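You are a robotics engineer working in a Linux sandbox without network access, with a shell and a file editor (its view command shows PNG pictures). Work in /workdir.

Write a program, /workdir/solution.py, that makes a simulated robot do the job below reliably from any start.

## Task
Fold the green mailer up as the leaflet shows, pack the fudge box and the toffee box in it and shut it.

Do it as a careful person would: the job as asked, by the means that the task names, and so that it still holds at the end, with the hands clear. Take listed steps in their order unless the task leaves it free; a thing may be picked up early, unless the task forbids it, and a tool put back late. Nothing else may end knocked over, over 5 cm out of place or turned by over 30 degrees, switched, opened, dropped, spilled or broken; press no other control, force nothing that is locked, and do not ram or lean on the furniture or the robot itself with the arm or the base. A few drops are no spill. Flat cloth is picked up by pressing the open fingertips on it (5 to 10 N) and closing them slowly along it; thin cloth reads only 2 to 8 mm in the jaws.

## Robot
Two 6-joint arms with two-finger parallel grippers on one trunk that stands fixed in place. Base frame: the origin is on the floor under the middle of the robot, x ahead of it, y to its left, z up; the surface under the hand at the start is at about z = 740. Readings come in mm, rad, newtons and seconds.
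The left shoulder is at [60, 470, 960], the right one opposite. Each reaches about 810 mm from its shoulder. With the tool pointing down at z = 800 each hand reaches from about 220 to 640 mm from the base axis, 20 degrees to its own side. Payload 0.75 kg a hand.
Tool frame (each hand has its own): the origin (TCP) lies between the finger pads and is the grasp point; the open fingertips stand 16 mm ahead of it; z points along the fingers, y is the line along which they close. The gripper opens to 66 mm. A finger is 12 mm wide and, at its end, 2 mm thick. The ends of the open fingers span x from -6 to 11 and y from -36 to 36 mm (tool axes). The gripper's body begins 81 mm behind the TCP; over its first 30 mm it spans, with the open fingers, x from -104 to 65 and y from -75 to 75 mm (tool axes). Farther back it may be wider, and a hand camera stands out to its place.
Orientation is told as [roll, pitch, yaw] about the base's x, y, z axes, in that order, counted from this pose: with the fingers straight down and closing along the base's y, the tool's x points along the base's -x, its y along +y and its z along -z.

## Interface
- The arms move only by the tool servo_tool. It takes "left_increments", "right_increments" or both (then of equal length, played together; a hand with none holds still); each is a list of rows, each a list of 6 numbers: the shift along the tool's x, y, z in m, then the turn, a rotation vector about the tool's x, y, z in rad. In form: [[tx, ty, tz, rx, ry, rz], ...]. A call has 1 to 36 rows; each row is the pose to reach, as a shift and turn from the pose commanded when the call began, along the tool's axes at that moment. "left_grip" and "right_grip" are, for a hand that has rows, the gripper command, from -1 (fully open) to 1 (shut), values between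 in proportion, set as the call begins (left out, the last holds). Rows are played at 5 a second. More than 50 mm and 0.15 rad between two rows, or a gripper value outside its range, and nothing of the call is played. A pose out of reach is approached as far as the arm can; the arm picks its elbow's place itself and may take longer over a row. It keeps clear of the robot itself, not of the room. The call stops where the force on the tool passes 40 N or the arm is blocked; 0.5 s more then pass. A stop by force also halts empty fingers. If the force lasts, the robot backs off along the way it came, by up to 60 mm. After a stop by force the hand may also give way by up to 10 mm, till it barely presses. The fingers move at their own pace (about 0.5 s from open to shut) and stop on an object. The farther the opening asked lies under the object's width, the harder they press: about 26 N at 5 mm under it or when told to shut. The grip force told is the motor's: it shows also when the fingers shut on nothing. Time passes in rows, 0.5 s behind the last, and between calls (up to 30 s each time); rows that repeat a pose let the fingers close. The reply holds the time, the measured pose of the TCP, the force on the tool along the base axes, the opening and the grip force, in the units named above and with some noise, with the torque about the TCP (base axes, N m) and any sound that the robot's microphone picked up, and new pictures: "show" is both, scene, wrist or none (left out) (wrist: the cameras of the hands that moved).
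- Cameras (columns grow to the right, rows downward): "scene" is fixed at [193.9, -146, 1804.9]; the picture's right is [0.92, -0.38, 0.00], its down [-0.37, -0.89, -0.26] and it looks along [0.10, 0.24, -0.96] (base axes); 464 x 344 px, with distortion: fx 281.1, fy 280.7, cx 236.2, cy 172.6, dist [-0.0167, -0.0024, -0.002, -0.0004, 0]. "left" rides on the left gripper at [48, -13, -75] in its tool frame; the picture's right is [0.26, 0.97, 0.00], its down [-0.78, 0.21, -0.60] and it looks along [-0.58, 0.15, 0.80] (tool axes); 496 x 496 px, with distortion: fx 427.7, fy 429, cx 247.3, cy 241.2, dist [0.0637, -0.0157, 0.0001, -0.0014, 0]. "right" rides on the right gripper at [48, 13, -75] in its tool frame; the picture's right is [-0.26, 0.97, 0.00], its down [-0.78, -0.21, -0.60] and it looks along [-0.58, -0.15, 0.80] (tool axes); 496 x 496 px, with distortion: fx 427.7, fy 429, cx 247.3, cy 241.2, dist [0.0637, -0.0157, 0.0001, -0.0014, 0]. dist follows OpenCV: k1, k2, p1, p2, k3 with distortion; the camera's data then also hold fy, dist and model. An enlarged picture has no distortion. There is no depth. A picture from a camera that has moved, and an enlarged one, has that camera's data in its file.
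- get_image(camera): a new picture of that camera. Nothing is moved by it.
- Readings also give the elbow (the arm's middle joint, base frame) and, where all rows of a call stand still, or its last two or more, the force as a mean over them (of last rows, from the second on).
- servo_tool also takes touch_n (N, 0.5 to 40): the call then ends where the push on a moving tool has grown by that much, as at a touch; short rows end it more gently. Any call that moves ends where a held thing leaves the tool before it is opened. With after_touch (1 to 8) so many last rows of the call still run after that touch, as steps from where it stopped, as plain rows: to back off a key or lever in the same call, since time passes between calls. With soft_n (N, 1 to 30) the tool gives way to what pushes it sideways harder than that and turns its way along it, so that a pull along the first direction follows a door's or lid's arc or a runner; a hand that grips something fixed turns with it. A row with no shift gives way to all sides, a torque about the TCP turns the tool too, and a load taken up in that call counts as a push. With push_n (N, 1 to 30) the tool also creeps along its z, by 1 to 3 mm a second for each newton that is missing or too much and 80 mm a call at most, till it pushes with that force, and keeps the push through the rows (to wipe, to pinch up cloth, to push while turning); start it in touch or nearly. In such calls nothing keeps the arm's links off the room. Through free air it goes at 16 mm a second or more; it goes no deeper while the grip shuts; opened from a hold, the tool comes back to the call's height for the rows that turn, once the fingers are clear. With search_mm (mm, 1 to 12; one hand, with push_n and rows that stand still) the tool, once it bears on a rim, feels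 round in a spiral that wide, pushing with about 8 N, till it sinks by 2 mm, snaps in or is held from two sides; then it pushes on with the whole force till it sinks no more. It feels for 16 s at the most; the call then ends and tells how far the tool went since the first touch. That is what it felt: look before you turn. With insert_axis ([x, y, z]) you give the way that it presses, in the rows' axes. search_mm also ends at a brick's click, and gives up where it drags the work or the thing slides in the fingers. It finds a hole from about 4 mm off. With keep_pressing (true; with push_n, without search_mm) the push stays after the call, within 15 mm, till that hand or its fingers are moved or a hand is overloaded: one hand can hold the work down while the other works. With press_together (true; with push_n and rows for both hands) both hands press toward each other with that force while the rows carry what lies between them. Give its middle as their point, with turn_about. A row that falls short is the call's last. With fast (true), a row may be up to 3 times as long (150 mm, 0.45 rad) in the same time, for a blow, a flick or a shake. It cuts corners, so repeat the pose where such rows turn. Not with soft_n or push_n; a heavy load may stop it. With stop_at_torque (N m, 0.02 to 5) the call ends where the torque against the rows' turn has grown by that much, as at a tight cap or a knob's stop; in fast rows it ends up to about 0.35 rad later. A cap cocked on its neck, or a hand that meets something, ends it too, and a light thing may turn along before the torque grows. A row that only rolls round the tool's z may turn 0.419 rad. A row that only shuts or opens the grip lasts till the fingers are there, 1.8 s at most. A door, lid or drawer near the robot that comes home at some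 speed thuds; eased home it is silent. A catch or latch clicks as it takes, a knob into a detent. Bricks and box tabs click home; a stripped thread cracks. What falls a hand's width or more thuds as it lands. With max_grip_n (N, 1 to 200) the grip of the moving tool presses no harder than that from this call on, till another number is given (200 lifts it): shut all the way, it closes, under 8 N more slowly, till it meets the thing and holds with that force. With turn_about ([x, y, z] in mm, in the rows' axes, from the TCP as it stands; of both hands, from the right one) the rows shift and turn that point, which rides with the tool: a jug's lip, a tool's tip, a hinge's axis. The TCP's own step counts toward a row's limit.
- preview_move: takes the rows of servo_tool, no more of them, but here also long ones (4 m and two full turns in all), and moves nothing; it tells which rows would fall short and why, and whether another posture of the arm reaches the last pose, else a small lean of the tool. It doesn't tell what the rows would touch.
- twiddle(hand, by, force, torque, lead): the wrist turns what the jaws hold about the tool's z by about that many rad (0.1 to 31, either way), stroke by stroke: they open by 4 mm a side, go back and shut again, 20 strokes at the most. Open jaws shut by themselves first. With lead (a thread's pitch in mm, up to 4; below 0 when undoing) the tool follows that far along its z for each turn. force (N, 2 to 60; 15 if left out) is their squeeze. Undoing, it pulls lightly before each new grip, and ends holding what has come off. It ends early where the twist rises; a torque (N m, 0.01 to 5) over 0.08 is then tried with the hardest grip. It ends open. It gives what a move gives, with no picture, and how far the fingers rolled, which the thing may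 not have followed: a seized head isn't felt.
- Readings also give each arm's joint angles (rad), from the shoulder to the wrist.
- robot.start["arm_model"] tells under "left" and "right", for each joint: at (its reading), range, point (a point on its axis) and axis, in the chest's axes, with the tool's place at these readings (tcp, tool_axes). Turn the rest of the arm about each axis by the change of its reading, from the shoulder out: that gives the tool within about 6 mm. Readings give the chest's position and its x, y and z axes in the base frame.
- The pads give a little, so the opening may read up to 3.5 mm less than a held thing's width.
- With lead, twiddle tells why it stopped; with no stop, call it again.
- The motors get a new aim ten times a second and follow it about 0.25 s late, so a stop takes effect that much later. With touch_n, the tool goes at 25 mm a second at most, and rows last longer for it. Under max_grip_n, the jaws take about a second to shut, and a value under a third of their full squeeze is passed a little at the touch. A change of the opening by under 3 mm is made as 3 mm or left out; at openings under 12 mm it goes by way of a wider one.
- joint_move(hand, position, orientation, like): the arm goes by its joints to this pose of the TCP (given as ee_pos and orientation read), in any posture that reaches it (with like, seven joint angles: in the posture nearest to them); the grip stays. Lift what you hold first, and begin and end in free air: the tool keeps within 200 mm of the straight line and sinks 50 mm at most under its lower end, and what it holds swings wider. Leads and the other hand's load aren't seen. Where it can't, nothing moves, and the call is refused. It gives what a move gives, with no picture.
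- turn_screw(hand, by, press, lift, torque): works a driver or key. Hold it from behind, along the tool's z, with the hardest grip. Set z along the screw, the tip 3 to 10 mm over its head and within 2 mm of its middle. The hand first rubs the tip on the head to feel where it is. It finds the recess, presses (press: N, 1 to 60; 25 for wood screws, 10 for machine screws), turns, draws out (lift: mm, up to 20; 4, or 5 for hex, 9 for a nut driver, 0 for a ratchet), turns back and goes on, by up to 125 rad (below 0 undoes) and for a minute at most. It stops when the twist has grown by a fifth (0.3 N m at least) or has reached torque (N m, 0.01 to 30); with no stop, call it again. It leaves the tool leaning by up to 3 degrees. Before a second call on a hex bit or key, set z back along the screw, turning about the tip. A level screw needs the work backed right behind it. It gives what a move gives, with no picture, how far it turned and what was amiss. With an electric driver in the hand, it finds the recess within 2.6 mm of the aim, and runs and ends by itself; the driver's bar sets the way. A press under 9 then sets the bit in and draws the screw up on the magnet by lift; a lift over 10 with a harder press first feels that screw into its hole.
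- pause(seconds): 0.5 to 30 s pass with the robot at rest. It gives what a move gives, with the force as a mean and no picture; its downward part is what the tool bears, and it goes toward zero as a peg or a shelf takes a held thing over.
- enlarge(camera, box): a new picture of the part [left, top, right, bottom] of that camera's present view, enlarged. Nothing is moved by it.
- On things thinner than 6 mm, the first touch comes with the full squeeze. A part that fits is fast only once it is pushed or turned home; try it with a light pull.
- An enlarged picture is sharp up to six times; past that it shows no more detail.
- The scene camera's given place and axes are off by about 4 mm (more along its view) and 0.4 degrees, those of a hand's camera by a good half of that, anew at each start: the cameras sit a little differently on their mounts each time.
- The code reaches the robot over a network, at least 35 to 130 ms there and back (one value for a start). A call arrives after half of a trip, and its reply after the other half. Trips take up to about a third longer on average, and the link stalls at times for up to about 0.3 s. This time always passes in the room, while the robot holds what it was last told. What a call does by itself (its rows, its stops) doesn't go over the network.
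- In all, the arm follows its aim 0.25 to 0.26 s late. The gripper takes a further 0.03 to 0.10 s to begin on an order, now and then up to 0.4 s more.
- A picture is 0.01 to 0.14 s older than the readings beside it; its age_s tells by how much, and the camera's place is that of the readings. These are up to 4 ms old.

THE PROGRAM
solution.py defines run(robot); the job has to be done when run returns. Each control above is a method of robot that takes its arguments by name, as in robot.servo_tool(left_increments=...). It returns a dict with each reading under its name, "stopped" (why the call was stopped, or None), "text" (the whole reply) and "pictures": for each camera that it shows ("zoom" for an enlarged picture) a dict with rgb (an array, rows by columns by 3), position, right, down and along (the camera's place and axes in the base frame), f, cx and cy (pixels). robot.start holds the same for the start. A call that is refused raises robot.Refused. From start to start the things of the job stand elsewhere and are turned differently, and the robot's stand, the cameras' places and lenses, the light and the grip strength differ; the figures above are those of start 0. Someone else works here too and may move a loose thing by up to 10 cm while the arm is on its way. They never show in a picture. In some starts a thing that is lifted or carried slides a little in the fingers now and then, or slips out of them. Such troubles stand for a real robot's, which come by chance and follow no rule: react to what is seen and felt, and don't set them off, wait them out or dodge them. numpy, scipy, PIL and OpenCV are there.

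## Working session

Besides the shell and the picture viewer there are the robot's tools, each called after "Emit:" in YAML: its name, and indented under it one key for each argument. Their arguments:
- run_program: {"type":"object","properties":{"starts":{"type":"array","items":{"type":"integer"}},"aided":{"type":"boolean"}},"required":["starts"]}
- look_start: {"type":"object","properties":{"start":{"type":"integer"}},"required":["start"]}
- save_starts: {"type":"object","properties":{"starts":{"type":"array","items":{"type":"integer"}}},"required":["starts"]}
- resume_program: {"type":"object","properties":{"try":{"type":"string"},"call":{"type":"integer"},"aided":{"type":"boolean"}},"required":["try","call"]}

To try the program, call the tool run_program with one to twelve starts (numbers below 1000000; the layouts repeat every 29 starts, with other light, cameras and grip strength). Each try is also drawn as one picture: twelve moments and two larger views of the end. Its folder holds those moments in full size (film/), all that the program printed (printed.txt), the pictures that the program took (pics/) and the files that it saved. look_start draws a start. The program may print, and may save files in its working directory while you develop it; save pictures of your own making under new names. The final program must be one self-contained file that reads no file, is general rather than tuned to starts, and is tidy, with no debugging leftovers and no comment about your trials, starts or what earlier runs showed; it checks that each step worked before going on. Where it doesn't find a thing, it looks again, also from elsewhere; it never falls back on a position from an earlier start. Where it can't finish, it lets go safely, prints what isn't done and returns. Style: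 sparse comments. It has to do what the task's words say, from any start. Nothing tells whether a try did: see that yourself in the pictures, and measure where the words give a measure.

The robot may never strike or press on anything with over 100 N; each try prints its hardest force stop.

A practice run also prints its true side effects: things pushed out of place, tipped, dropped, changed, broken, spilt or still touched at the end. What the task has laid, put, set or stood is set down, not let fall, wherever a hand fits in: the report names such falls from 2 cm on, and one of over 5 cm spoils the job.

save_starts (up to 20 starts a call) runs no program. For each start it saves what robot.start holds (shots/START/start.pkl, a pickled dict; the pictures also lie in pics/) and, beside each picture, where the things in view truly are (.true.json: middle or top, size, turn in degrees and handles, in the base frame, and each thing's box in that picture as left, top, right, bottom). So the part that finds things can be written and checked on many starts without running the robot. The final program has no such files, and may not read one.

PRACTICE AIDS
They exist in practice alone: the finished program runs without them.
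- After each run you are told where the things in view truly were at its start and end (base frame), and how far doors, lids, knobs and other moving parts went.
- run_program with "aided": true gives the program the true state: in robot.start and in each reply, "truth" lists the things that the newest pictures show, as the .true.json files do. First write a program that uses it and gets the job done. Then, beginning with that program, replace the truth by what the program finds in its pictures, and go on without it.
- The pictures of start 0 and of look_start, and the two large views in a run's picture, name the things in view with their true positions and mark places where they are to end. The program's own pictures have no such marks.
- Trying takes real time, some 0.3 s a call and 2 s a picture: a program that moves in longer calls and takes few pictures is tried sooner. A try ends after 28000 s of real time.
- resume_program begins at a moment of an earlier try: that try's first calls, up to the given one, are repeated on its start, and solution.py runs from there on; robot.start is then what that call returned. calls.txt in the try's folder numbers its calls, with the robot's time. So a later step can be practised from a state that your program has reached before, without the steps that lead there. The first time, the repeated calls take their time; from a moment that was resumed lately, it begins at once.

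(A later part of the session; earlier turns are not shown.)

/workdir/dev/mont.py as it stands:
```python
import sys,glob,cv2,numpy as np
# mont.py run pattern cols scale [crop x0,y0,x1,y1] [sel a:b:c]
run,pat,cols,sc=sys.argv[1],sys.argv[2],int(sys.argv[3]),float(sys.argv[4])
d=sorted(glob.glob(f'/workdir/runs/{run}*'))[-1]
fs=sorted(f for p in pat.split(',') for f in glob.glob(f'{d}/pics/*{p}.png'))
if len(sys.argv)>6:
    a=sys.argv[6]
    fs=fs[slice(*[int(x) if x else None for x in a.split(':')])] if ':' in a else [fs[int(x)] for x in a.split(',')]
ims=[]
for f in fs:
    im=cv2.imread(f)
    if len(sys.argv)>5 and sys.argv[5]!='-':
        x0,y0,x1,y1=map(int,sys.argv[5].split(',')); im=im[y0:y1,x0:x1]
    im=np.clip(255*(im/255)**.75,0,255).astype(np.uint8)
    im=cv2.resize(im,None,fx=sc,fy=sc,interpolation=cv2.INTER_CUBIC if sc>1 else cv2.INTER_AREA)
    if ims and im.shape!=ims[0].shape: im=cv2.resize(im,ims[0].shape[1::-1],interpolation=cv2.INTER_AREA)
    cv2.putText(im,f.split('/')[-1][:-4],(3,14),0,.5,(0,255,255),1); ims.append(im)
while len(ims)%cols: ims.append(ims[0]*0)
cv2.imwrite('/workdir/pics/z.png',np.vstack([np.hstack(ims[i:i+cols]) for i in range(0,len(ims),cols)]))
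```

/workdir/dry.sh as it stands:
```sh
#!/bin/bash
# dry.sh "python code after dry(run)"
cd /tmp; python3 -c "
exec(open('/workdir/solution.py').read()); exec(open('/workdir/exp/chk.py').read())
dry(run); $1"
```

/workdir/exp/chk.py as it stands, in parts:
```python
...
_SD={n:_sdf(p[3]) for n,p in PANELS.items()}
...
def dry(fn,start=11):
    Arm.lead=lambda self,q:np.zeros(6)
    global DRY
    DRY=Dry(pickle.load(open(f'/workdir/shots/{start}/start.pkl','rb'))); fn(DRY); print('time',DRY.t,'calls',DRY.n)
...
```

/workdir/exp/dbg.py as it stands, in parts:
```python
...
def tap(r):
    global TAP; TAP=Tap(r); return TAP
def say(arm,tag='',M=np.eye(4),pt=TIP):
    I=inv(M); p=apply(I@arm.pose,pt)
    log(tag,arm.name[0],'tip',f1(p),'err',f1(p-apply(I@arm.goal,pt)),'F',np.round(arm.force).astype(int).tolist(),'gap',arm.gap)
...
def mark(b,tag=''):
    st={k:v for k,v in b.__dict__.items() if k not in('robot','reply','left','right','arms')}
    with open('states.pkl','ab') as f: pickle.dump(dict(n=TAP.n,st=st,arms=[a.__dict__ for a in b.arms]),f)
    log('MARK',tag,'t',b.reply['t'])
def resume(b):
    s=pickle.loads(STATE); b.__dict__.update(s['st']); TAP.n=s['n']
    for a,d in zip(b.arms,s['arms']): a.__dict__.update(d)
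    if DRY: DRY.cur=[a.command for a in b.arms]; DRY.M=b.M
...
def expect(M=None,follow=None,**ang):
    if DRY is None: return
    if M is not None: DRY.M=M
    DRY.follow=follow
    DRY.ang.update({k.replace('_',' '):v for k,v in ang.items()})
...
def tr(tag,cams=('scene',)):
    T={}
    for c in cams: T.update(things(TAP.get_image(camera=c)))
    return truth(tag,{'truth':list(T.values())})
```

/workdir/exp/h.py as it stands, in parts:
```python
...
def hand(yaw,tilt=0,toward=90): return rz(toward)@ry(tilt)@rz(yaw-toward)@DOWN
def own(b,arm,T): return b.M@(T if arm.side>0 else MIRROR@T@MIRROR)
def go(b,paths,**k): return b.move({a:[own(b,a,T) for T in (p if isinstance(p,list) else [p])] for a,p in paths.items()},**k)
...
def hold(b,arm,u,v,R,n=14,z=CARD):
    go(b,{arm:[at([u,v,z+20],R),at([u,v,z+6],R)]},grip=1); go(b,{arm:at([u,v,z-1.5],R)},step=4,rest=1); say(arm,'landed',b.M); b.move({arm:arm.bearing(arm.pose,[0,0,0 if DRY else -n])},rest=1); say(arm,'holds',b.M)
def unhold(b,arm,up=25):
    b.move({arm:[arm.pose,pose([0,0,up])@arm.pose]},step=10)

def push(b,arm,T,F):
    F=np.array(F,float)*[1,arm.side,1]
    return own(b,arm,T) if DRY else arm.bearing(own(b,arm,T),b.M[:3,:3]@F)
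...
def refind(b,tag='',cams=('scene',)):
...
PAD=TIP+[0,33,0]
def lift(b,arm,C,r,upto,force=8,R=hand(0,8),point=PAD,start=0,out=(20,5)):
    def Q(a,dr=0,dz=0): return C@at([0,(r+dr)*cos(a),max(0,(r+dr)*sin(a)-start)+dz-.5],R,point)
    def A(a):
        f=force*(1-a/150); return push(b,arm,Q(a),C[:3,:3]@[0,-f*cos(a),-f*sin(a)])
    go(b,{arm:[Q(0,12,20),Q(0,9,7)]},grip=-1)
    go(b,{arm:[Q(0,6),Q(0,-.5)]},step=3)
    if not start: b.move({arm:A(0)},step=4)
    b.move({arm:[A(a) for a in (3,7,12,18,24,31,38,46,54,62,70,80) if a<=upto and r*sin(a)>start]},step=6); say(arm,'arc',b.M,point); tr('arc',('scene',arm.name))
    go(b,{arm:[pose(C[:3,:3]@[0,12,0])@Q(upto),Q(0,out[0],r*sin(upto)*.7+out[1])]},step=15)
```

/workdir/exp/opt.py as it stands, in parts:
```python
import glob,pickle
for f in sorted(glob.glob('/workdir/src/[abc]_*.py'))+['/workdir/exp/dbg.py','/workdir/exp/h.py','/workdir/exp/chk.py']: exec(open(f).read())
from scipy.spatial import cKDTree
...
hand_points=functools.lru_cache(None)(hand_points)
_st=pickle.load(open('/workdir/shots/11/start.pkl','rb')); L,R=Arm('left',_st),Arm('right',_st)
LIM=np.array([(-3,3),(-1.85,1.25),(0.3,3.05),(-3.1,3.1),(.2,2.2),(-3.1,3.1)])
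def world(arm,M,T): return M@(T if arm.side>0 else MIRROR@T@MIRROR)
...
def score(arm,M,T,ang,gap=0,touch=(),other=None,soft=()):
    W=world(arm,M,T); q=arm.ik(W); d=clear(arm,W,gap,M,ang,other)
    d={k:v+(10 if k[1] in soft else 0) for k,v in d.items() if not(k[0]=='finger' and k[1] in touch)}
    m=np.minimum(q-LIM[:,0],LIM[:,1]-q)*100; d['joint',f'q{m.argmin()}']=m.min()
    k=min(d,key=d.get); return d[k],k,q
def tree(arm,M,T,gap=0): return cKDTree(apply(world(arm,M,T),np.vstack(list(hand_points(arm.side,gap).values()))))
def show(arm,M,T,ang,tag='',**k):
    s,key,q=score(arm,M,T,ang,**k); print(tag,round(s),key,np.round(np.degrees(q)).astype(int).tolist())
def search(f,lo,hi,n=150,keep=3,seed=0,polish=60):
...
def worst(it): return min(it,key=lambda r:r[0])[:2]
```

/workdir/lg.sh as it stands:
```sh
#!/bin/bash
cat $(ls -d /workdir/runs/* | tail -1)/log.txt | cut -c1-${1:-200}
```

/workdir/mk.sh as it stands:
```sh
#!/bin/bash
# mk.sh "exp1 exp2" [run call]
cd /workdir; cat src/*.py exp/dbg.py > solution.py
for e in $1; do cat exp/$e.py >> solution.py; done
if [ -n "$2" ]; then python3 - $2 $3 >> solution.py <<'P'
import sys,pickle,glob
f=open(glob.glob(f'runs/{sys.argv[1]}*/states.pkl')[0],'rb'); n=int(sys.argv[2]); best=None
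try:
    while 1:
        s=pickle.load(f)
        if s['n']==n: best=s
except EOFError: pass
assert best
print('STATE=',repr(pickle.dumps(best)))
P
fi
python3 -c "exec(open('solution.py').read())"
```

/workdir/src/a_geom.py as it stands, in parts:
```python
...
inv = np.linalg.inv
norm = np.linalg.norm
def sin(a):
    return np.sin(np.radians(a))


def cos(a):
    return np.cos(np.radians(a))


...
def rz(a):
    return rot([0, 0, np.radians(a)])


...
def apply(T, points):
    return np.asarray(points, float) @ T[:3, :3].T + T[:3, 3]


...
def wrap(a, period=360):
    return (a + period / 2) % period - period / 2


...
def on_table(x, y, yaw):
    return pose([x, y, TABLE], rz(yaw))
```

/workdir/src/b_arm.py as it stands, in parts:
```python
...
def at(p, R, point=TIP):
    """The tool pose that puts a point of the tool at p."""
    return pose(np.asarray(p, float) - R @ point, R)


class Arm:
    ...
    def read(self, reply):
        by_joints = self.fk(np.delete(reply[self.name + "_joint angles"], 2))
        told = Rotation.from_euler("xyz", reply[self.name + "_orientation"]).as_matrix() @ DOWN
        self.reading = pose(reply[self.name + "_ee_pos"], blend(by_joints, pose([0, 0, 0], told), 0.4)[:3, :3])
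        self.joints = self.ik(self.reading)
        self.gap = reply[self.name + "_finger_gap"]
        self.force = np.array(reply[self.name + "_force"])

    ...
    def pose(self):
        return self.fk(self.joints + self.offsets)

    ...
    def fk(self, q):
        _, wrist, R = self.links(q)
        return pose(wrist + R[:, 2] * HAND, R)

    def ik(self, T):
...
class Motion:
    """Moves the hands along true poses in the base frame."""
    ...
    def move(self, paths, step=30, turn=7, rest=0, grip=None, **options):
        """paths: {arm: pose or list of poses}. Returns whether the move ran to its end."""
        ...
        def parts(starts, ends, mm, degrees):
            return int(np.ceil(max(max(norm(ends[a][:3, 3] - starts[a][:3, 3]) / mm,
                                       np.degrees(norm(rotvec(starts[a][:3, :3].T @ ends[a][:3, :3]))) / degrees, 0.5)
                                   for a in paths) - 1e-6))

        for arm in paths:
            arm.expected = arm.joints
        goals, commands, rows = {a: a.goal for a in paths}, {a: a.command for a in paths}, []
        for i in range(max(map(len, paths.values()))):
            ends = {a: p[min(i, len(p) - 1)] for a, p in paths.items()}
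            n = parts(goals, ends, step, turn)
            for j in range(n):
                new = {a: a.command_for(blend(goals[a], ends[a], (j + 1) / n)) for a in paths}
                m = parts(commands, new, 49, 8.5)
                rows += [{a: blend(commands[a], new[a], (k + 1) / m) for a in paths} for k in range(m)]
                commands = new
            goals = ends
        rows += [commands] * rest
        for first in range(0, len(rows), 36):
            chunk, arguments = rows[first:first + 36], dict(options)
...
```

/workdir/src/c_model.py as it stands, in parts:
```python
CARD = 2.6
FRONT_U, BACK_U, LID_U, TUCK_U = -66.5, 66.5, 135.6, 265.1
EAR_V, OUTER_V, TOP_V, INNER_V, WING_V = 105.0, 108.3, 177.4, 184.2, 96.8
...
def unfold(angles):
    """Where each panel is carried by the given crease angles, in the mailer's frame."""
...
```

```bash
cd /workdir && python3 - <<'P'
s=open('exp/h.py').read()
i=s.index('def lift(')
s=s[:i]+'''def lift(b,arm,C,r,upto,force=8,stiff=2,R=hand(0,8),point=PAD,start=0,out=(20,5)):
    def Q(a,dr=0,dz=0): return C@at([0,(r+dr)*cos(a),max(0,(r+dr)*sin(a)-start)+dz-.5],R,point)
    def A(a):
        f=force*(1-a/200); g=stiff*min(1,a/12); return push(b,arm,Q(a),C[:3,:3]@[0,-f*cos(a)-g*sin(a),-f*sin(a)+g*cos(a)])
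    go(b,{arm:[Q(0,12,20),Q(0,9,7)]},grip=-1)
    go(b,{arm:[Q(0,6),Q(0,-.5)]},step=3)
    if not start: b.move({arm:A(0)},step=4)
    b.move({arm:[A(a) for a in (3,7,12,18,24,31,38,46,54,62,70,80,90) if a<=upto and r*sin(a)>start]},step=6); say(arm,'arc',b.M,point); tr('arc',('scene',arm.name))
    go(b,{arm:[pose(C[:3,:3]@[0,12,0])@Q(upto),Q(upto*.5,out[0],out[1])]},step=15)
'''
open('exp/h.py','w').write(s)
P
cat > exp/x11.py <<'P'
def run(robot):
    b=Motion(tap(robot)); L,R=b.arms; resume(b); expect(back=80)
    HA,HB=hand(-166,28,68),hand(-147,22,116)
    go(b,{L:[at([20,230,170],hand(120,40)),at([-60,150,110],hand(90,10)),at([-150,30,60],rz(90)@hand(0,8),PAD)],R:[at([-60,200,100],hand(-100,20,120)),at([-14,70,60],HA)]},grip=-1)
    hold(b,R,-14,48,HA,16)
    C=pose([FRONT_U,28,0],rz(90))
    lift(b,L,C,69,31,10,4); refind(b,'free',('scene','left')); mark(b)
    lift(b,L,C,69,90,6,4,start=8); refind(b,'free',('scene','left')); mark(b)
    expect(front=44)
    unhold(b,R); hold(b,R,38,76,HB,16); mark(b)
    def Q(a,r,dz=0): return C@at([0,r*cos(a),r*sin(a)+dz],hand(0,np.interp(a,[70,160],[8,22])),PAD)
    go(b,{L:[Q(35,85,-8),Q(40,74,-8)]})
    def A(a):
        f=np.interp(a,[45,70,110,150],[3,4,4,0]); g=np.interp(a,[45,60,150],[0,4,8])
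        T=Q(a,69,-8) if a<=90 else Q(a,61)
        return push(b,L,T,C[:3,:3]@[0,-f*cos(a)-g*sin(a),-f*sin(a)+g*cos(a)])
    for aa in ((46,54,62,70),(80,90,100),(110,120,130),(140,150,156)):
        expect(front=aa[-1]); b.move({L:[A(a) for a in aa]},step=8); say(L,'arc',b.M,PAD); tr('arc',('scene','left'))
    TAP.pause(seconds=15); tr('held',('scene','left'))
    expect(front=85)
    go(b,{L:[Q(a,61) for a in (150,135,120,105,90,75)]+[Q(70,90,10)]},step=15); refind(b,'free',('scene','left')); mark(b)
P
./mk.sh "h x11" 026 62 && ./dry.sh | grep -v '^[0-9]* \(..finger~\(table\|front\|base\):-*[0-9] *\)*$'
```

```text
5 l.rail~plate:9
6 l.rail~plate:10 l.finger~table:-0 l.finger~front:1
14 l.rail~plate:9
15 l.rail~plate:10 l.finger~table:-0 l.finger~front:1
23 r.rail~lid:9 r.cam~Rwing:3
24 r.rail~lid:7 r.finger~table:-1 r.finger~base:0 r.cam~Rback ear:6 r.cam~Rwing:6
25 r.rail~lid:7 r.finger~table:-1 r.finger~base:0 r.cam~Rback ear:6 r.cam~Rwing:7
26 l.cam~hand:11
27 l.finger~front:1 l.cam~hand:11
time 39.7 calls 44
```

Emit:
resume_program:
  try: "026_start16"
  call: 62
  aided: true

```text
start 16: the program ran to its end; ended at 157 s after 44 calls; force stops 0; side effects: xmas box is still touched; picture: runs/030_start16/film.png
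truly, at the start (base frame, mm): green mailer middle [292.0, -4.0, 741.0], turned -86.0 degrees; fudge box middle [381.0, 320.0, 751.0], turned -11.0 degrees; green mailer inside top [296.0, -3.0, 743.0], turned -86.0 degrees; toffee box middle [325.0, -384.0, 750.0], turned -127.0 degrees; green mailer left outer wall middle [283.0, 139.0, 741.0], turned to 0.0 degrees (shut 90.0, open 0.0); green mailer left back ear middle [383.0, 137.0, 741.0], turned to 0.0 degrees (shut 90.0, open 0.0); green mailer left wall top middle [280.0, 177.0, 741.0], turned to 0.0 degrees (shut 90.0, open 0.0); green mailer left inner wall middle [278.0, 214.0, 741.0], turned to 0.0 degrees (shut 90.0, open 0.0); green mailer left front ear middle [184.0, 125.0, 741.0], turned to -0.0 degrees (shut 90.0, open 0.0); green mailer back wall middle [392.0, 3.0, 741.0], turned to -0.0 degrees (shut 90.0, open 0.0); green mailer left lid wing middle [485.0, 131.0, 741.0], turned to 0.0 degrees (shut 90.0, open 0.0); green mailer right wall top middle [303.0, -184.0, 741.0], turned to 0.0 degrees (shut 90.0, open 0.0); green mailer right outer wall middle [300.0, -146.0, 741.0], turned to 0.0 degrees (shut 90.0, open 0.0); green mailer right inner wall middle [305.0, -221.0, 741.0], turned to 0.0 degrees (shut 90.0, open 0.0); green mailer right back ear middle [399.0, -132.0, 741.0], turned to 0.0 degrees (shut 90.0, open 0.0); green mailer right front ear middle [200.0, -145.0, 741.0], turned to -0.0 degrees (shut 90.0, open 0.0)
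truly, at the end (base frame, mm): green mailer middle [404.0, 7.0, 741.0], turned -93.0 degrees; fudge box middle [381.0, 320.0, 751.0], turned -11.0 degrees; green mailer inside top [408.0, 7.0, 743.0], turned -93.0 degrees; toffee box middle [325.0, -384.0, 750.0], turned -127.0 degrees; green mailer right back ear middle [470.0, -132.0, 774.0], turned to -1.1 degrees (shut 90.0, open 0.0); green mailer right outer wall middle [397.0, -136.0, 742.0], turned to 0.0 degrees (shut 90.0, open 0.0); green mailer front wall middle [340.0, 10.0, 776.0], turned to 93.4 degrees (shut 90.0, open 0.0); green mailer back wall middle [476.0, 3.0, 776.0], turned to 80.4 degrees (shut 90.0, open 0.0); green mailer right wall top middle [395.0, -174.0, 742.0], turned to 0.0 degrees (shut 90.0, open 0.0); green mailer right front ear middle [316.0, -118.0, 776.0], turned to -34.8 degrees (shut 90.0, open 0.0); green mailer left front ear middle [329.0, 141.0, 776.0], turned to -34.8 degrees (shut 90.0, open 0.0); green mailer right lid wing middle [484.0, -120.0, 875.0], turned to 0.1 degrees (shut 90.0, open 0.0); green mailer right inner wall middle [393.0, -211.0, 742.0], turned to -0.0 degrees (shut 90.0, open 0.0); green mailer lid middle [490.0, 3.0, 874.0], turned to 2.3 degrees (shut 90.0, open 0.0); green mailer left outer wall middle [412.0, 150.0, 742.0], turned to 0.1 degrees (shut 90.0, open 0.0); green mailer left lid wing middle [492.0, 125.0, 876.0], turned to 10.5 degrees (shut 90.0, open 0.0)
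truly, parts that move: green mailer left outer wall turns from 90 (shut) to 0 (open) degrees: 0 at the start, 0 to 0.1 on the way, 0.1 at the end; green mailer left back ear turns from 90 (shut) to 0 (open) degrees: 0 at the start, -1.2 to 0 on the way, -1.1 at the end; green mailer left wall top turns from 90 (shut) to 0 (open) degrees: 0 at the start, 0 to 0 on the way, 0 at the end; green mailer left inner wall turns from 90 (shut) to 0 (open) degrees: 0 at the start, 0 to 0 on the way, -0 at the end; green mailer left front ear turns from 90 (shut) to 0 (open) degrees: -0 at the start, -63.1 to -0 on the way, -34.8 at the end; green mailer back wall turns from 90 (shut) to 0 (open) degrees: -0 at the start, -0 to 81.9 on the way, 80.4 at the end; green mailer left lid wing turns from 90 (shut) to 0 (open) degrees: 0 at the start, 0 to 10.5 on the way, 10.5 at the end; green mailer right wall top turns from 90 (shut) to 0 (open) degrees: 0 at the start, 0 to 0 on the way, 0 at the end
```

```bash
cd /workdir && ./lg.sh 110
```

```text
#65 landed r tip [-12.0, -46.0, 4.5] err [2.0, 2.0, 3.4] F [-7, -7, 7] gap 0.0
#66 holds r tip [-11.7, -45.9, 4.1] err [9.6, 10.3, 21.0] F [0, 2, 18] gap 0.0
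#70 arc l tip [-108.2, 32.1, 38.5] err [0.5, -0.4, 2.0] F [0, -1, -4] gap 65.5
#72 arc ([399.0, 7.0, 741.0], -1.0, 0) F 4 B 81 lid 2 tk - |L fe 0 be - w 0,0,- wg - |R fe 0 be -1 w 0,0,0 wg 
#75 free ([399.0, 7.0, 741.0], -1.0, 0) F 4 B 81 lid 2 tk - |L fe 0 be - w 0,0,- wg - |R fe 0 be -1 w 0,0,0 wg
#75    M [399.2, 6.8] -0.5
#75 MARK  t 113.9
#78 arc l tip [-68.7, 27.6, 58.5] err [-8.3, -4.9, 0.9] F [-11, 10, 3] gap 66.0
#80 arc ([401.0, 7.0, 741.0], -1.0, 0) F 87 B 81 lid 2 tk - |L fe 0 be -1 w 0,-,- wg 10 |R fe 0 be -1 w 0,0,0 
#83 free ([401.0, 7.0, 741.0], -1.0, 0) F 42 B 81 lid 2 tk - |L fe 0 be - w 0,0,- wg - |R fe 0 be -1 w 0,0,0 w
#83    M [400.5, 6.5] -1.3
#83 MARK  t 124.2
#86 landed r tip [38.9, -75.8, 2.6] err [0.9, 0.2, 1.5] F [-4, -4, 4] gap 0.0
#87 holds r tip [38.5, -76.1, 2.2] err [11.4, 11.5, 23.1] F [10, 11, 16] gap 0.0
#87 MARK  t 129.8
#89 arc l tip [-85.9, 29.9, 56.1] err [-5.0, -2.6, 0.2] F [-9, 8, 2] gap 66.0
#91 arc ([401.0, 7.0, 742.0], -1.0, 0) F 72 B 81 lid 2 tk - |L fe 0 be -1 w 0,-,- wg - |R fe 0 be -1 w 0,0,0 w
#92 arc l tip [-52.9, 32.0, 57.9] err [-3.7, -2.4, 2.5] F [-9, 10, 3] gap 66.0
#94 arc ([402.0, 7.0, 741.0], -2.0, 0) F 102 B 81 lid 2 tk - |L fe 0 be -1 w 0,-,- wg - |R fe 0 be -1 w 0,0,0 
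#95 arc l tip [-24.8, 31.7, 43.6] err [-1.8, -3.3, 3.8] F [-6, 7, 4] gap 65.8
#97 arc ([402.0, 7.0, 741.0], -2.0, 0) F 134 B 81 lid 2 tk - |L fe 0 be -1 w 0,-,- wg 10 |R fe 0 be -1 w 0,0,-
#98 arc l tip [-12.6, 28.8, 32.3] err [-3.4, -6.7, 16.8] F [-9, 7, 20] gap 66.0
#100 arc ([404.0, 7.0, 741.0], -3.0, 0) F 148 B 80 lid 2 tk - |L fe -29 be -1 w 0,-,- wg - |R fe -29 be -1 w 0
#103 held ([404.0, 7.0, 741.0], -3.0, 0) F 156 B 80 lid 2 tk - |L fe -63 be -1 w 0,-,- wg - |R fe -63 be -1 w 
#106 free ([404.0, 7.0, 741.0], -3.0, 0) F 93 B 80 lid 2 tk - |L fe -35 be - w 0,-,- wg 10 |R fe -35 be -1 w 0
#106    M [404.5, 7.0] -2.8
#106 MARK  t 156.8
```

```bash
cd /workdir; cat > /tmp/a.py <<'P'
exec(open('/workdir/exp/opt.py').read())
M=on_table(405,0,0)
def tipat(th,r=44,h=38,n=5): return apply(unfold(A(back=82,left_back_ear=th))['left back ear'],[BACK_U+h,EAR_V+r,-n])
def pen(T,th):
    Q=apply(inv(unfold(A(back=82,left_back_ear=th))['left back ear'])@T,hand_points(1,0)['finger']); i=np.clip(np.round(Q[:,:2]+[400,450]).astype(int),0,899)
    m=(_SD['left back ear'][i[:,0],i[:,1]]==0); return Q[m,2].max() if m.any() else -9
for yaws in ((60,120),(-120,-60),(150,210),(-30,30)):
  print('yaw',yaws)
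  for th in (0,50,100,147):
    def f(x):
        T=at(tipat(th),hand(*x)); s=score(L,M,T,A(back=82,front=85,left_back_ear=th,left_wing=10,left_front_ear=0),touch=('left back ear',))
        return (min(s[0],25)-max(0,pen(T,th))*1.0,s[:2],pen(T,th))
    search(f,[yaws[0],0,20],[yaws[1],75,200],n=60,polish=40,keep=1)
P
time python3 /tmp/a.py
```

```text
yaw (60, 120)
[109, 48, 57] 23.9 (np.float64(25.997163483989105), ('joint', 'q1'))
[60, 54, 108] 24.6 (np.float64(27.65871412888316), ('big', 'table'))
[117, 30, 164] 20.7 (np.float64(24.317185958369745), ('rail', 'front'))
[116, 28, 174] 20.1 (np.float64(20.102009602375393), ('rail', 'front'))
yaw (-120, -60)
[-81, 49, 59] 25.0 (np.float64(26.110292930555474), ('finger', 'left wing'))
[-109, 55, 92] 25.0 (np.float64(28.635274901074542), ('finger', 'left wing'))
[-75, 29, 163] 21.8 (np.float64(26.50358096934888), ('rail', 'front'))
[-66, 29, 173] 19.1 (np.float64(19.115167641282145), ('rail', 'front'))
yaw (150, 210)
[199, 50, 58] 22.1 (np.float64(25.483435527130794), ('joint', 'q1'))
[178, 57, 97] 25.0 (np.float64(26.297696654885147), ('rail', 'left inner'))
[195, 25, 153] 25.0 (np.float64(25.01952677564568), ('joint', 'q4'))
[199, 31, 169] 23.4 (np.float64(23.376561541440672), ('finger', 'back'))
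yaw (-30, 30)
[9, 52, 62] 23.3 (np.float64(26.12799439254505), ('joint', 'q1'))
[6, 54, 100] 25.0 (np.float64(28.295315422611488), ('rail', 'left wing'))
[18, 48, 107] 25.0 (np.float64(25.320177617831714), ('finger', 'left wing'))
[22, 37, 183] 18.6 (np.float64(18.598522790637777), ('cam', 'front'))
real	0m10.355s
user	0m10.199s
sys	0m0.164s
```

```bash
cd /workdir && cat >> exp/h.py <<'P'
def keyed(x,xs,keys): return [np.interp(x,xs,k) for k in zip(*keys)]
HA,HB=hand(-166,28,68),hand(-147,22,116)
def ear(b,arm,wall,wa,upto=150,wait=12):
    name=f'left {wall} ear'; s=1 if wall=='back' else -1
    keys=[(105,48,57),(105,48,57),(95,54,100),(110,31,160),(112,28,172)] if s>0 else [(90,12,90)]*5
    def P(th,r=44,n=5 if s>0 else 9,up=0):
        return at(apply(unfold({wall:wa,name:th})[name],[s*(66.5+40),EAR_V+r,-n])+[0,0,up],hand(*keyed(th,[-30,0,50,100,147],keys)))
    go(b,{arm:[P(-25,110,up=60),P(-25,70,up=15),P(-25)]},grip=1)
    expect(**{f'{arm.name} {wall} ear':upto})
    go(b,{arm:[P(th) for th in np.linspace(-10,upto,12)]},step=12); say(arm,'ear',b.M); tr('over',('scene',arm.name))
    if wait: TAP.pause(seconds=wait); tr('held',('scene',arm.name))
    expect(**{f'{arm.name} {wall} ear':88})
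    go(b,{arm:[P(th) for th in np.linspace(upto-15,65,5)]+[P(60,60,20,20),P(50,110,40,70)]},step=20); refind(b,'free',('scene',arm.name))
P
cat > exp/x12.py <<'P'
def run(robot):
    b=Motion(tap(robot)); L,R=b.arms; resume(b); expect(back=80,front=44)
    C=pose([FRONT_U,28,0],rz(90))
    def Q(a,r,dz=0): return C@at([0,r*cos(a),r*sin(a)+dz],hand(0,np.interp(a,[70,160],[8,22])),PAD)
    go(b,{L:[Q(35,85,-8),Q(40,74,-8)]})
    def A(a):
        f=np.interp(a,[45,70,110,150],[3,4,4,0]); g=np.interp(a,[45,60,150],[0,4,8])
        T=Q(a,69,-8) if a<=90 else Q(a,61)
        return push(b,L,T,C[:3,:3]@[0,-f*cos(a)-g*sin(a),-f*sin(a)+g*cos(a)])
    expect(front=138); b.move({L:[A(a) for a in (46,54,62,70,80,90,100,110,120,130,138)]},step=8); say(L,'arc',b.M,PAD); tr('arc',('scene','left'))
    TAP.pause(seconds=15); tr('held',('scene','left'))
    expect(front=85)
    go(b,{L:[Q(a,61) for a in (135,120,105,90,75)]+[Q(70,90,10),Q(70,110,50)]},step=15); refind(b,'free',('scene','left')); mark(b)
    for A_,H in ((L,R),(R,L)):
        if H is R: unhold(b,R)
        else: go(b,{H:[at([-14,100,120],hand(150,25,80)),at([-14,48,60],hand(194,28,68))]})
        hold(b,H,-14,48,HA,14)
        go(b,{A_:at([-60,220,130],hand(95,30,90))})
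        ear(b,A_,'back',81,150,12)
        ear(b,A_,'front',84,150,12 if H is R else 0)
        unhold(b,H,90); go(b,{H:at([-30,200,130],hand(150,25,80))}); mark(b)
P
./mk.sh "h x12" 030 87 && ./dry.sh | sed -E 's/ [lr].finger~(table|front|base|[LR](back|front) ear):-?[0-9]+//g' | grep ' '
```

```text
11 r.rail~lid:11 r.big~front:1 r.big~Rfront ear:2 r.finger~Router:0 r.cam~Rback ear:4
17 l JUMP l LIMIT q4 l LIMIT q5
23 l JUMP l LIMIT q4
37 r JUMP r LIMIT q5
38 l JUMP l LIMIT q5
39 l.cam~Lback ear:0
40 l.rail~Lback ear:8 l.cam~Lback ear:0
41 l.rail~Lback ear:8 l.cam~Lback ear:0
44 r JUMP r LIMIT q4 r LIMIT q5
50 r JUMP r LIMIT q4
60 l.rail~Lback ear:8 l.cam~Lback ear:0
61 l JUMP l LIMIT q5
time 70.7 calls 61
```

```bash
cd /workdir && python3 - <<'P'
s=open('exp/h.py').read()
s=s.replace("keys=[(105,48,57),(105,48,57),(95,54,100),(110,31,160),(112,28,172)] if s>0 else [(90,12,90)]*5","keys=[(-161,50,58),(-161,50,58),(-175,52,88),(-170,37,118),(-165,25,153),(-161,31,169)] if s>0 else [(-165,12,90)]*6").replace("[-30,0,50,100,147]","[-30,0,50,75,100,147]")
s+='''
def swing(b,paths,**k):
    out={}
    for a,p in paths.items():
        q=a.ik(a.goal); out[a]=[]
        for T in (p if isinstance(p,list) else [p]):
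            e=a.ik(own(b,a,T)); n=int(np.ceil(max(np.abs(e-q)/[.07,.07,.07,.13,.13,.13])+1e-6))
            out[a]+=[a.fk(q+(e-q)*(i+1)/n) for i in range(n)]; q=e
    return b.move(out,step=45,turn=8,**k)
'''
open('exp/h.py','w').write(s)
s=open('exp/x12.py').read()
s=s[:s.index("    for A_,H in")]+'''    SIDE=at([-60,240,130],hand(-165,25,90))
    unhold(b,R); go(b,{R:at([-14,60,50],HA)}); swing(b,{L:[at([-80,240,130],hand(90,10)),SIDE]})
    for A_,H in ((L,R),(R,L)):
        go(b,{H:at([-14,55,90],HA)})
        hold(b,H,-14,48,HA,14)
        ear(b,A_,'back',81,150,12)
        ear(b,A_,'front',84,150,12 if H is R else 0)
        unhold(b,H,90); go(b,{H:SIDE}); mark(b)
'''
open('exp/x12.py','w').write(s)
P
cat > dry2.sh <<'P'
#!/bin/bash
/workdir/dry.sh "$2" | sed -E "s/ [lr].finger~(table|base|$1):-?[0-9]+//g" | grep ' '
P
chmod +x dry2.sh; ./mk.sh "h x12" 030 87 && ./dry2.sh 'front|[LR](back|front) ear'
```

```text
11 r.rail~lid:11 r.big~front:1 r.big~Rfront ear:2 r.finger~Router:0 r.cam~Rback ear:4
20 l JUMP l LIMIT q5 l.rail~Lwing:9
26 l JUMP
29 l JUMP l LIMIT q5
42 l.cam~Lback ear:0
43 l.rail~Lback ear:8 l.cam~Lback ear:0
44 l.rail~Lback ear:8 l.cam~Lback ear:0
46 r JUMP r LIMIT q5 r.rail~Rwing:11
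52 r JUMP
55 r JUMP r LIMIT q5
62 l.rail~Lback ear:8 l.cam~Lback ear:0
time 77.70000000000002 calls 63
```

```bash
cd /workdir && cat > /tmp/a.py <<'P'
exec(open('/workdir/exp/opt.py').read())
M=on_table(405,0,0)
def P(wall,th,keys,r=44,n=5):
    name=f'left {wall} ear'; s=1 if wall=='back' else -1
    return at(apply(unfold({wall:82,name:th})[name],[s*(66.5+40),EAR_V+r,-n]),hand(*keyed(th,[-30,0,50,75,100,147],keys)))
KB=[(0,50,58),(0,50,58),(0,52,84),(0,36,108),(0,25,153),(0,31,169)]
for y in (-110,-80,0,20):
  keys=[(y,)+k[1:] for k in KB]; print(y)
  for th in (-25,25,50,62,75,88,100,147): show(L,M,P('back',th,keys),A(back=82,front=85,left_back_ear=th,left_wing=10),th,touch=('left back ear',))
P
time python3 /tmp/a.py | paste - - - 
```

```text
-110	-25 18 ('joint', 'q1') [20, 62, 55, 49, 82, -106]	25 14 ('big', 'left wing') [20, 48, 84, 59, 65, -125]
50 19 ('finger', 'left wing') [22, 41, 98, 73, 52, -142]	62 12 ('rail', 'left wing') [27, 35, 105, 74, 38, -144]	75 1 ('rail', 'left wing') [34, 31, 107, 62, 24, -130]
88 4 ('joint', 'q4') [43, 30, 106, 13, 14, -79]	100 19 ('rail', 'left wing') [48, 33, 99, -20, 27, -46]	147 15 ('rail', 'front') [54, 39, 89, -39, 34, -27]
-80	-25 17 ('joint', 'q1') [20, 62, 54, 49, 82, -76]	25 14 ('big', 'left wing') [20, 48, 83, 59, 65, -95]
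50 11 ('big', 'left wing') [22, 41, 98, 73, 53, -112]	62 13 ('big', 'left wing') [27, 35, 105, 74, 38, -114]	75 13 ('rail', 'left wing') [34, 31, 107, 62, 24, -100]
88 5 ('joint', 'q4') [43, 30, 106, 13, 14, -49]	100 16 ('rail', 'left wing') [48, 33, 98, -20, 27, -16]	147 16 ('rail', 'front') [54, 39, 89, -38, 34, 3]
0	-25 17 ('joint', 'q1') [20, 62, 54, 49, 82, 4]	25 12 ('rail', 'left wing') [20, 48, 83, 59, 65, -15]
50 9 ('rail', 'left wing') [22, 41, 98, 73, 53, -32]	62 16 ('finger', 'left wing') [27, 35, 105, 74, 38, -34]	75 9 ('big', 'left wing') [34, 31, 107, 62, 24, -20]
88 0 ('big', 'left wing') [42, 30, 106, 13, 14, 30]	100 1 ('big', 'left wing') [48, 33, 99, -20, 27, 64]	147 2 ('big', 'lid') [53, 39, 89, -38, 34, 82]
20	-25 17 ('joint', 'q1') [19, 62, 54, 49, 82, 24]	25 21 ('rail', 'left wing') [20, 48, 83, 59, 65, 5]
50 11 ('rail', 'left wing') [22, 41, 98, 73, 53, -12]	62 1 ('rail', 'left wing') [27, 35, 105, 74, 38, -14]	75 18 ('finger', 'left wing') [34, 31, 107, 62, 24, 0]
88 5 ('joint', 'q4') [42, 30, 106, 13, 14, 50]	100 2 ('big', 'left wing') [48, 33, 99, -20, 27, 84]	147 2 ('big', 'lid') [53, 39, 90, -39, 34, 102]
real	0m0.735s
user	0m0.850s
sys	0m0.068s
```

```bash
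cd /workdir && sed -i 's/(.2,2.2)/(.3,2.2)/' exp/opt.py && cat >> exp/opt.py <<'P'
def pen(T,ang,name,gap=0,sign=1):
    Q=apply(inv(unfold(ang)[name])@T,hand_points(1,gap)['finger']); i=np.clip(np.round(Q[:,:2]+[400,450]).astype(int),0,899)
    m=(_SD[name][i[:,0],i[:,1]]==0); return (Q[m,2] if sign>0 else CARD-Q[m,2]).max() if m.any() else -9
P
cat > /tmp/a.py <<'P'
exec(open('/workdir/exp/opt.py').read())
M=on_table(405,0,0); name='left back ear'
prev=np.array([-85,50,60])
for th in (0,30,55,75,95,120,147):
    ang=A(back=82,front=85,left_back_ear=th,left_wing=10)
    def f(x):
        T=at(apply(unfold(ang)[name],[66.5+35,EAR_V+50,-5]),hand(*x)); s=score(L,M,T,ang,touch=(name,))
        return (min(s[0],24)-max(0,pen(T,ang,name))*1.0-norm((x-prev)*[.02,.1,.03]),s[:2],round(pen(T,ang,name)),np.degrees(s[2][3:]).round())
    print(th,end=' '); prev=search(f,[-130,0,20],[-40,70,210],n=80,polish=60,keep=1)[0]
print('holder')
ang=A(back=82,front=85,left_back_ear=0,left_wing=10,right_back_ear=88,right_front_ear=88)
TR=[tree(L,M,at(apply(unfold(dict(ang,**{name:147}))[name],[66.5+35,EAR_V+50,-5]),hand(*prev))),tree(L,M,at([-34,72,42],hand(-165,12,90)))]
def f(x):
    T=at([x[0],x[1],3],hand(*x[2:])); s=worst(score(R,M,T,ang,touch=('base','table'),other=t) for t in TR)
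    return (min(s[0],15)-x[1]*.1,s)
search(f,[-25,10,-230,0,40],[25,80,110,35,160],n=250,polish=100,keep=4)
P
time python3 /tmp/a.py
```

```text
0 [-87, 50, 60] 23.9 (np.float64(26.386361986297423), ('joint', 'q1'))
30 [-71, 51, 61] 23.7 (np.float64(24.165895462036133), ('finger', 'left wing'))
55 [-95, 53, 87] 23.1 (np.float64(24.206489366497678), ('big', 'left wing'))
75 [-65, 56, 106] 23.1 (np.float64(28.03822760398712), ('big', 'left wing'))
95 [-84, 25, 164] 16.7 (np.float64(24.187340483095227), ('joint', 'q4'))
120 [-73, 25, 160] 23.4 (np.float64(24.69171699254391), ('rail', 'left wing'))
147 [-60, 28, 165] 20.4 (np.float64(20.898208924613094), ('rail', 'left wing'))
holder
[-13, 46, 95, 12, 141] 10.4 (np.float64(15.185060485372665), ('rail', 'front'))
[-9, 61, -157, 4, 138] 6.8 (np.float64(12.890776525911578), ('body', 'hand'))
[-7, 46, 108, 13, 142] 10.4 (np.float64(15.0735060529989), ('rail', 'front'))
[0, 36, -195, 18, 114] 9.6 (np.float64(13.185791280853646), ('rail', 'right front ear'))
real	0m17.744s
user	0m17.822s
sys	0m0.100s
```

```bash
cd /workdir && python3 - <<'P'
s=open('exp/h.py').read()
import re
s=re.sub(r"    keys=\[\(-161.*\n","    keys=[(-85,50,60),(-80,51,62),(-88,52,86),(-75,44,104),(-80,30,125),(-82,24,160),(-73,25,160),(-60,28,165)] if s>0 else [(-165,12,90)]*8\n",s)
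s=s.replace("[-30,0,50,75,100,147]","[0,30,55,72,84,96,120,147]").replace("r=44,n=5","r=50 if s>0 else 44,n=5").replace("s*(66.5+40)","s*(66.5+(35 if s>0 else 40))")
s=s.replace("    go(b,{arm:[P(-25,110,up=60),P(-25,70,up=15),P(-25)]},grip=1)","    swing(b,{arm:P(-25,110,up=70)},grip=1); go(b,{arm:[P(-25,70,up=15),P(-25)]})")
s=s.replace("[P(60,60,20,20),P(50,110,40,70)]","[P(55,65,12,10),P(45,120,20,70)]")
s=s.replace("HA,HB=hand(-166,28,68),hand(-147,22,116)","HA,HB,HC=hand(-166,28,68),hand(-147,22,116),hand(-195,18,114)")
open('exp/h.py','w').write(s)
s=open('exp/x12.py').read()
s=s.replace("go(b,{R:at([-14,60,50],HA)})","go(b,{R:at([0,50,50],HC)})").replace("go(b,{H:at([-14,55,90],HA)})","swing(b,{H:at([0,55,110],HC)})").replace("hold(b,H,-14,48,HA,14)","hold(b,H,0,36,HC,14)").replace("unhold(b,H,90); go(b,{H:SIDE})","unhold(b,H,90); swing(b,{H:SIDE})")
open('exp/x12.py','w').write(s)
s=open('src/b_arm.py').read()
s=s.replace("""            n = parts(goals, ends, step, turn)
""","""            swing = max(np.abs(wrap(np.degrees(a.ik(ends[a]) - a.ik(goals[a])))).max() for a in paths)
            n = max(parts(goals, ends, step, turn), int(np.ceil(swing / 10)))
""")
open('src/b_arm.py','w').write(s)
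P
./mk.sh "h x12" 030 87 && ./dry2.sh 'front|[LR](back|front) ear'
```

```text
11 r.rail~lid:11 r.big~front:1 r.big~Rfront ear:2 r.finger~Router:0 r.cam~Rback ear:4
21 l.big~Lwing:9
45 l.rail~Lfront ear:12
46 l.rail~Lfront ear:12
49 r.big~Rwing:8 r.big~hand:8
55 r.big~hand:8
66 l.rail~Lfront ear:12
time 100.5 calls 67
```

Emit:
resume_program:
  try: "030_start16"
  call: 87
  aided: true

```text
start 16: the program ran to its end; ended at 290 s after 68 calls; force stops 0; side effects: none; picture: runs/031_start16/film.png
truly, at the start (base frame, mm): green mailer middle [292.0, -4.0, 741.0], turned -86.0 degrees; fudge box middle [381.0, 320.0, 751.0], turned -11.0 degrees; green mailer inside top [296.0, -3.0, 743.0], turned -86.0 degrees; toffee box middle [325.0, -384.0, 750.0], turned -127.0 degrees; green mailer left outer wall middle [283.0, 139.0, 741.0], turned to 0.0 degrees (shut 90.0, open 0.0); green mailer left back ear middle [383.0, 137.0, 741.0], turned to 0.0 degrees (shut 90.0, open 0.0); green mailer left wall top middle [280.0, 177.0, 741.0], turned to 0.0 degrees (shut 90.0, open 0.0); green mailer left inner wall middle [278.0, 214.0, 741.0], turned to 0.0 degrees (shut 90.0, open 0.0); green mailer left front ear middle [184.0, 125.0, 741.0], turned to -0.0 degrees (shut 90.0, open 0.0); green mailer back wall middle [392.0, 3.0, 741.0], turned to -0.0 degrees (shut 90.0, open 0.0); green mailer left lid wing middle [485.0, 131.0, 741.0], turned to 0.0 degrees (shut 90.0, open 0.0); green mailer right wall top middle [303.0, -184.0, 741.0], turned to 0.0 degrees (shut 90.0, open 0.0); green mailer right outer wall middle [300.0, -146.0, 741.0], turned to 0.0 degrees (shut 90.0, open 0.0); green mailer right inner wall middle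 [305.0, -221.0, 741.0], turned to 0.0 degrees (shut 90.0, open 0.0); green mailer right back ear middle [399.0, -132.0, 741.0], turned to 0.0 degrees (shut 90.0, open 0.0); green mailer right front ear middle [200.0, -145.0, 741.0], turned to -0.0 degrees (shut 90.0, open 0.0)
truly, at the end (base frame, mm): green mailer middle [434.0, 8.0, 741.0], turned -88.0 degrees; fudge box middle [381.0, 320.0, 751.0], turned -11.0 degrees; green mailer inside top [438.0, 8.0, 743.0], turned -88.0 degrees; toffee box middle [325.0, -384.0, 750.0], turned -127.0 degrees; green mailer right front ear middle [371.0, -128.0, 775.0], turned to 4.6 degrees (shut 90.0, open 0.0); green mailer right inner wall middle [440.0, -210.0, 742.0], turned to -0.0 degrees (shut 90.0, open 0.0); green mailer right wall top middle [439.0, -172.0, 742.0], turned to 1.2 degrees (shut 90.0, open 0.0); green mailer left front ear middle [361.0, 141.0, 775.0], turned to 0.6 degrees (shut 90.0, open 0.0); green mailer left inner wall middle [428.0, 226.0, 743.0], turned to 0.0 degrees (shut 90.0, open 0.0); green mailer right outer wall middle [438.0, -135.0, 742.0], turned to 0.0 degrees (shut 90.0, open 0.0); green mailer left wall top middle [429.0, 189.0, 742.0], turned to 1.0 degrees (shut 90.0, open 0.0); green mailer right back ear middle [486.0, -99.0, 782.0], turned to 82.3 degrees (shut 90.0, open 0.0); green mailer left outer wall middle [430.0, 151.0, 742.0], turned to 0.6 degrees (shut 90.0, open 0.0); green mailer right lid wing middle [544.0, -112.0, 871.0], turned to 0.6 degrees (shut 90.0, open 0.0); green mailer left lid wing middle [520.0, 126.0, 876.0], turned to 44.3 degrees (shut 90.0, open 0.0); green mailer left back ear middle [479.0, 117.0, 782.0], turned to 84.7 degrees (shut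 90.0, open 0.0)
truly, parts that move: green mailer left outer wall turns from 90 (shut) to 0 (open) degrees: 0 at the start, 0 to 0.9 on the way, 0.6 at the end; green mailer left back ear turns from 90 (shut) to 0 (open) degrees: 0 at the start, -1.2 to 142.7 on the way, 84.7 at the end; green mailer left wall top turns from 90 (shut) to 0 (open) degrees: 0 at the start, 0 to 1.1 on the way, 1 at the end; green mailer left inner wall turns from 90 (shut) to 0 (open) degrees: 0 at the start, 0 to 0 on the way, 0 at the end; green mailer left front ear turns from 90 (shut) to 0 (open) degrees: -0 at the start, -14.4 to 0.6 on the way, 0.6 at the end; green mailer back wall turns from 90 (shut) to 0 (open) degrees: -0 at the start, -0 to 81.9 on the way, 72 at the end; green mailer left lid wing turns from 90 (shut) to 0 (open) degrees: 0 at the start, 0 to 45.5 on the way, 44.3 at the end; green mailer right wall top turns from 90 (shut) to 0 (open) degrees: 0 at the start, 0 to 1.4 on the way, 1.2 at the end
```

```bash
cd /workdir && ./lg.sh 150 | sed -E 's/ w [-0-9,]+ / /g; s/ tk [-0-9]+//'
```

```text
#89 arc l tip [-21.3, 30.1, 39.3] err [-4.0, -5.1, 5.9] F [-12, 9, 9] gap 66.0
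#91 arc ([402.0, 7.0, 741.0], -2.0, 0) F 140 B 81 lid 2 |L fe -8 be -1 wg - |R fe -8 be -1 wg 0
#94 held ([402.0, 6.0, 741.0], -2.0, 0) F 142 B 81 lid 2 |L fe -14 be -1 wg - |R fe -14 be -1 wg 0
#97 free ([402.0, 6.0, 741.0], -2.0, 0) F 84 B 81 lid 2 |L fe -1 be - wg 10 |R fe -1 be -1 wg 0
#97    M [402.3, 6.1] -2.0
#97 MARK  t 154.4
#104 landed r tip [1.9, -34.6, 2.6] err [1.9, 1.4, 1.5] F [0, -2, 7] gap 0.0
#105 holds r tip [2.1, -34.8, 2.4] err [8.8, 11.3, 20.9] F [4, 4, 16] gap 0.0
#108 ear l tip [41.5, 65.1, 40.7] err [-0.4, 0.2, 0.1] F [-6, 8, 2] gap 0.0
#110 over ([402.0, 6.0, 741.0], -2.0, 0) F 84 B 66 lid 2 |L fe -1 be 141 wg 45 |R fe -1 be -1 wg -
#113 held ([402.0, 6.0, 741.0], -2.0, 0) F 84 B 66 lid 2 |L fe -1 be 143 wg 45 |R fe -1 be -1 wg -
#116 free ([402.0, 6.0, 741.0], -2.0, 0) F 84 B 66 lid 2 |L fe -1 be 85 wg 45 |R fe -1 be -1 wg -
#116    M [402.5, 6.2] -1.8
#119 ear l tip [-40.2, 72.5, 43.4] err [-0.3, 0.4, -0.9] F [-7, 8, 2] gap 0.0
#121 over ([415.0, -1.0, 741.0], -10.0, 0) F 105 B 66 lid 2 |L fe -1 be 85 wg - |R fe -1 be -1 wg -
#124 held ([415.0, -1.0, 741.0], -10.0, 0) F 106 B 66 lid 2 |L fe -1 be 85 wg - |R fe -1 be -1 wg -
#127 free ([415.0, -1.0, 741.0], -10.0, 0) F 84 B 66 lid 2 |L fe 1 be 85 wg 44 |R fe -1 be -1 wg -
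#127    M [415.2, -1.5] -10.1
#129 MARK  t 235.3
#132 landed l tip [0.1, 34.4, 3.4] err [0.1, -1.6, 2.3] F [-3, 2, 7] gap 0.0
#133 holds l tip [0.2, 34.5, 3.1] err [11.2, -8.7, 21.3] F [-2, 0, 16] gap 0.0
#137 ear r tip [41.7, -65.3, 40.2] err [-0.2, -0.4, -0.4] F [-6, -8, 2] gap 0.0
#139 over ([418.0, -1.0, 741.0], -9.0, 0) F 84 B 72 lid 2 |L fe 1 be 85 wg 44 |R fe -1 be 137 wg 1
#142 held ([418.0, -1.0, 741.0], -9.0, 0) F 84 B 72 lid 2 |L fe 1 be 85 wg 44 |R fe - be 139 wg 1
#145 free ([418.0, -1.0, 741.0], -9.0, 0) F 84 B 72 lid - |L fe 1 be 85 wg - |R fe -1 be 82 wg 1
#145    M [417.5, -1.0] -8.7
#148 ear r tip [-41.0, -73.4, 42.1] err [-1.1, -1.3, -2.3] F [-8, -8, 3] gap 0.0
#150 over ([434.0, 9.0, 742.0], 1.0, 0) F 101 B 72 lid 2 |L fe 1 be 85 wg 44 |R fe 15 be 82 wg -
#153 free ([434.0, 8.0, 741.0], 2.0, 0) F 84 B 72 lid 2 |L fe 1 be 85 wg 44 |R fe 5 be 82 wg -
#153    M [434.2, 8.5] 1.5
#155 MARK  t 290.1
```

```bash
cd /workdir && python3 dev/mont.py 031 left,right 4 0.6 - 3:15
```

```text
(no output)
```

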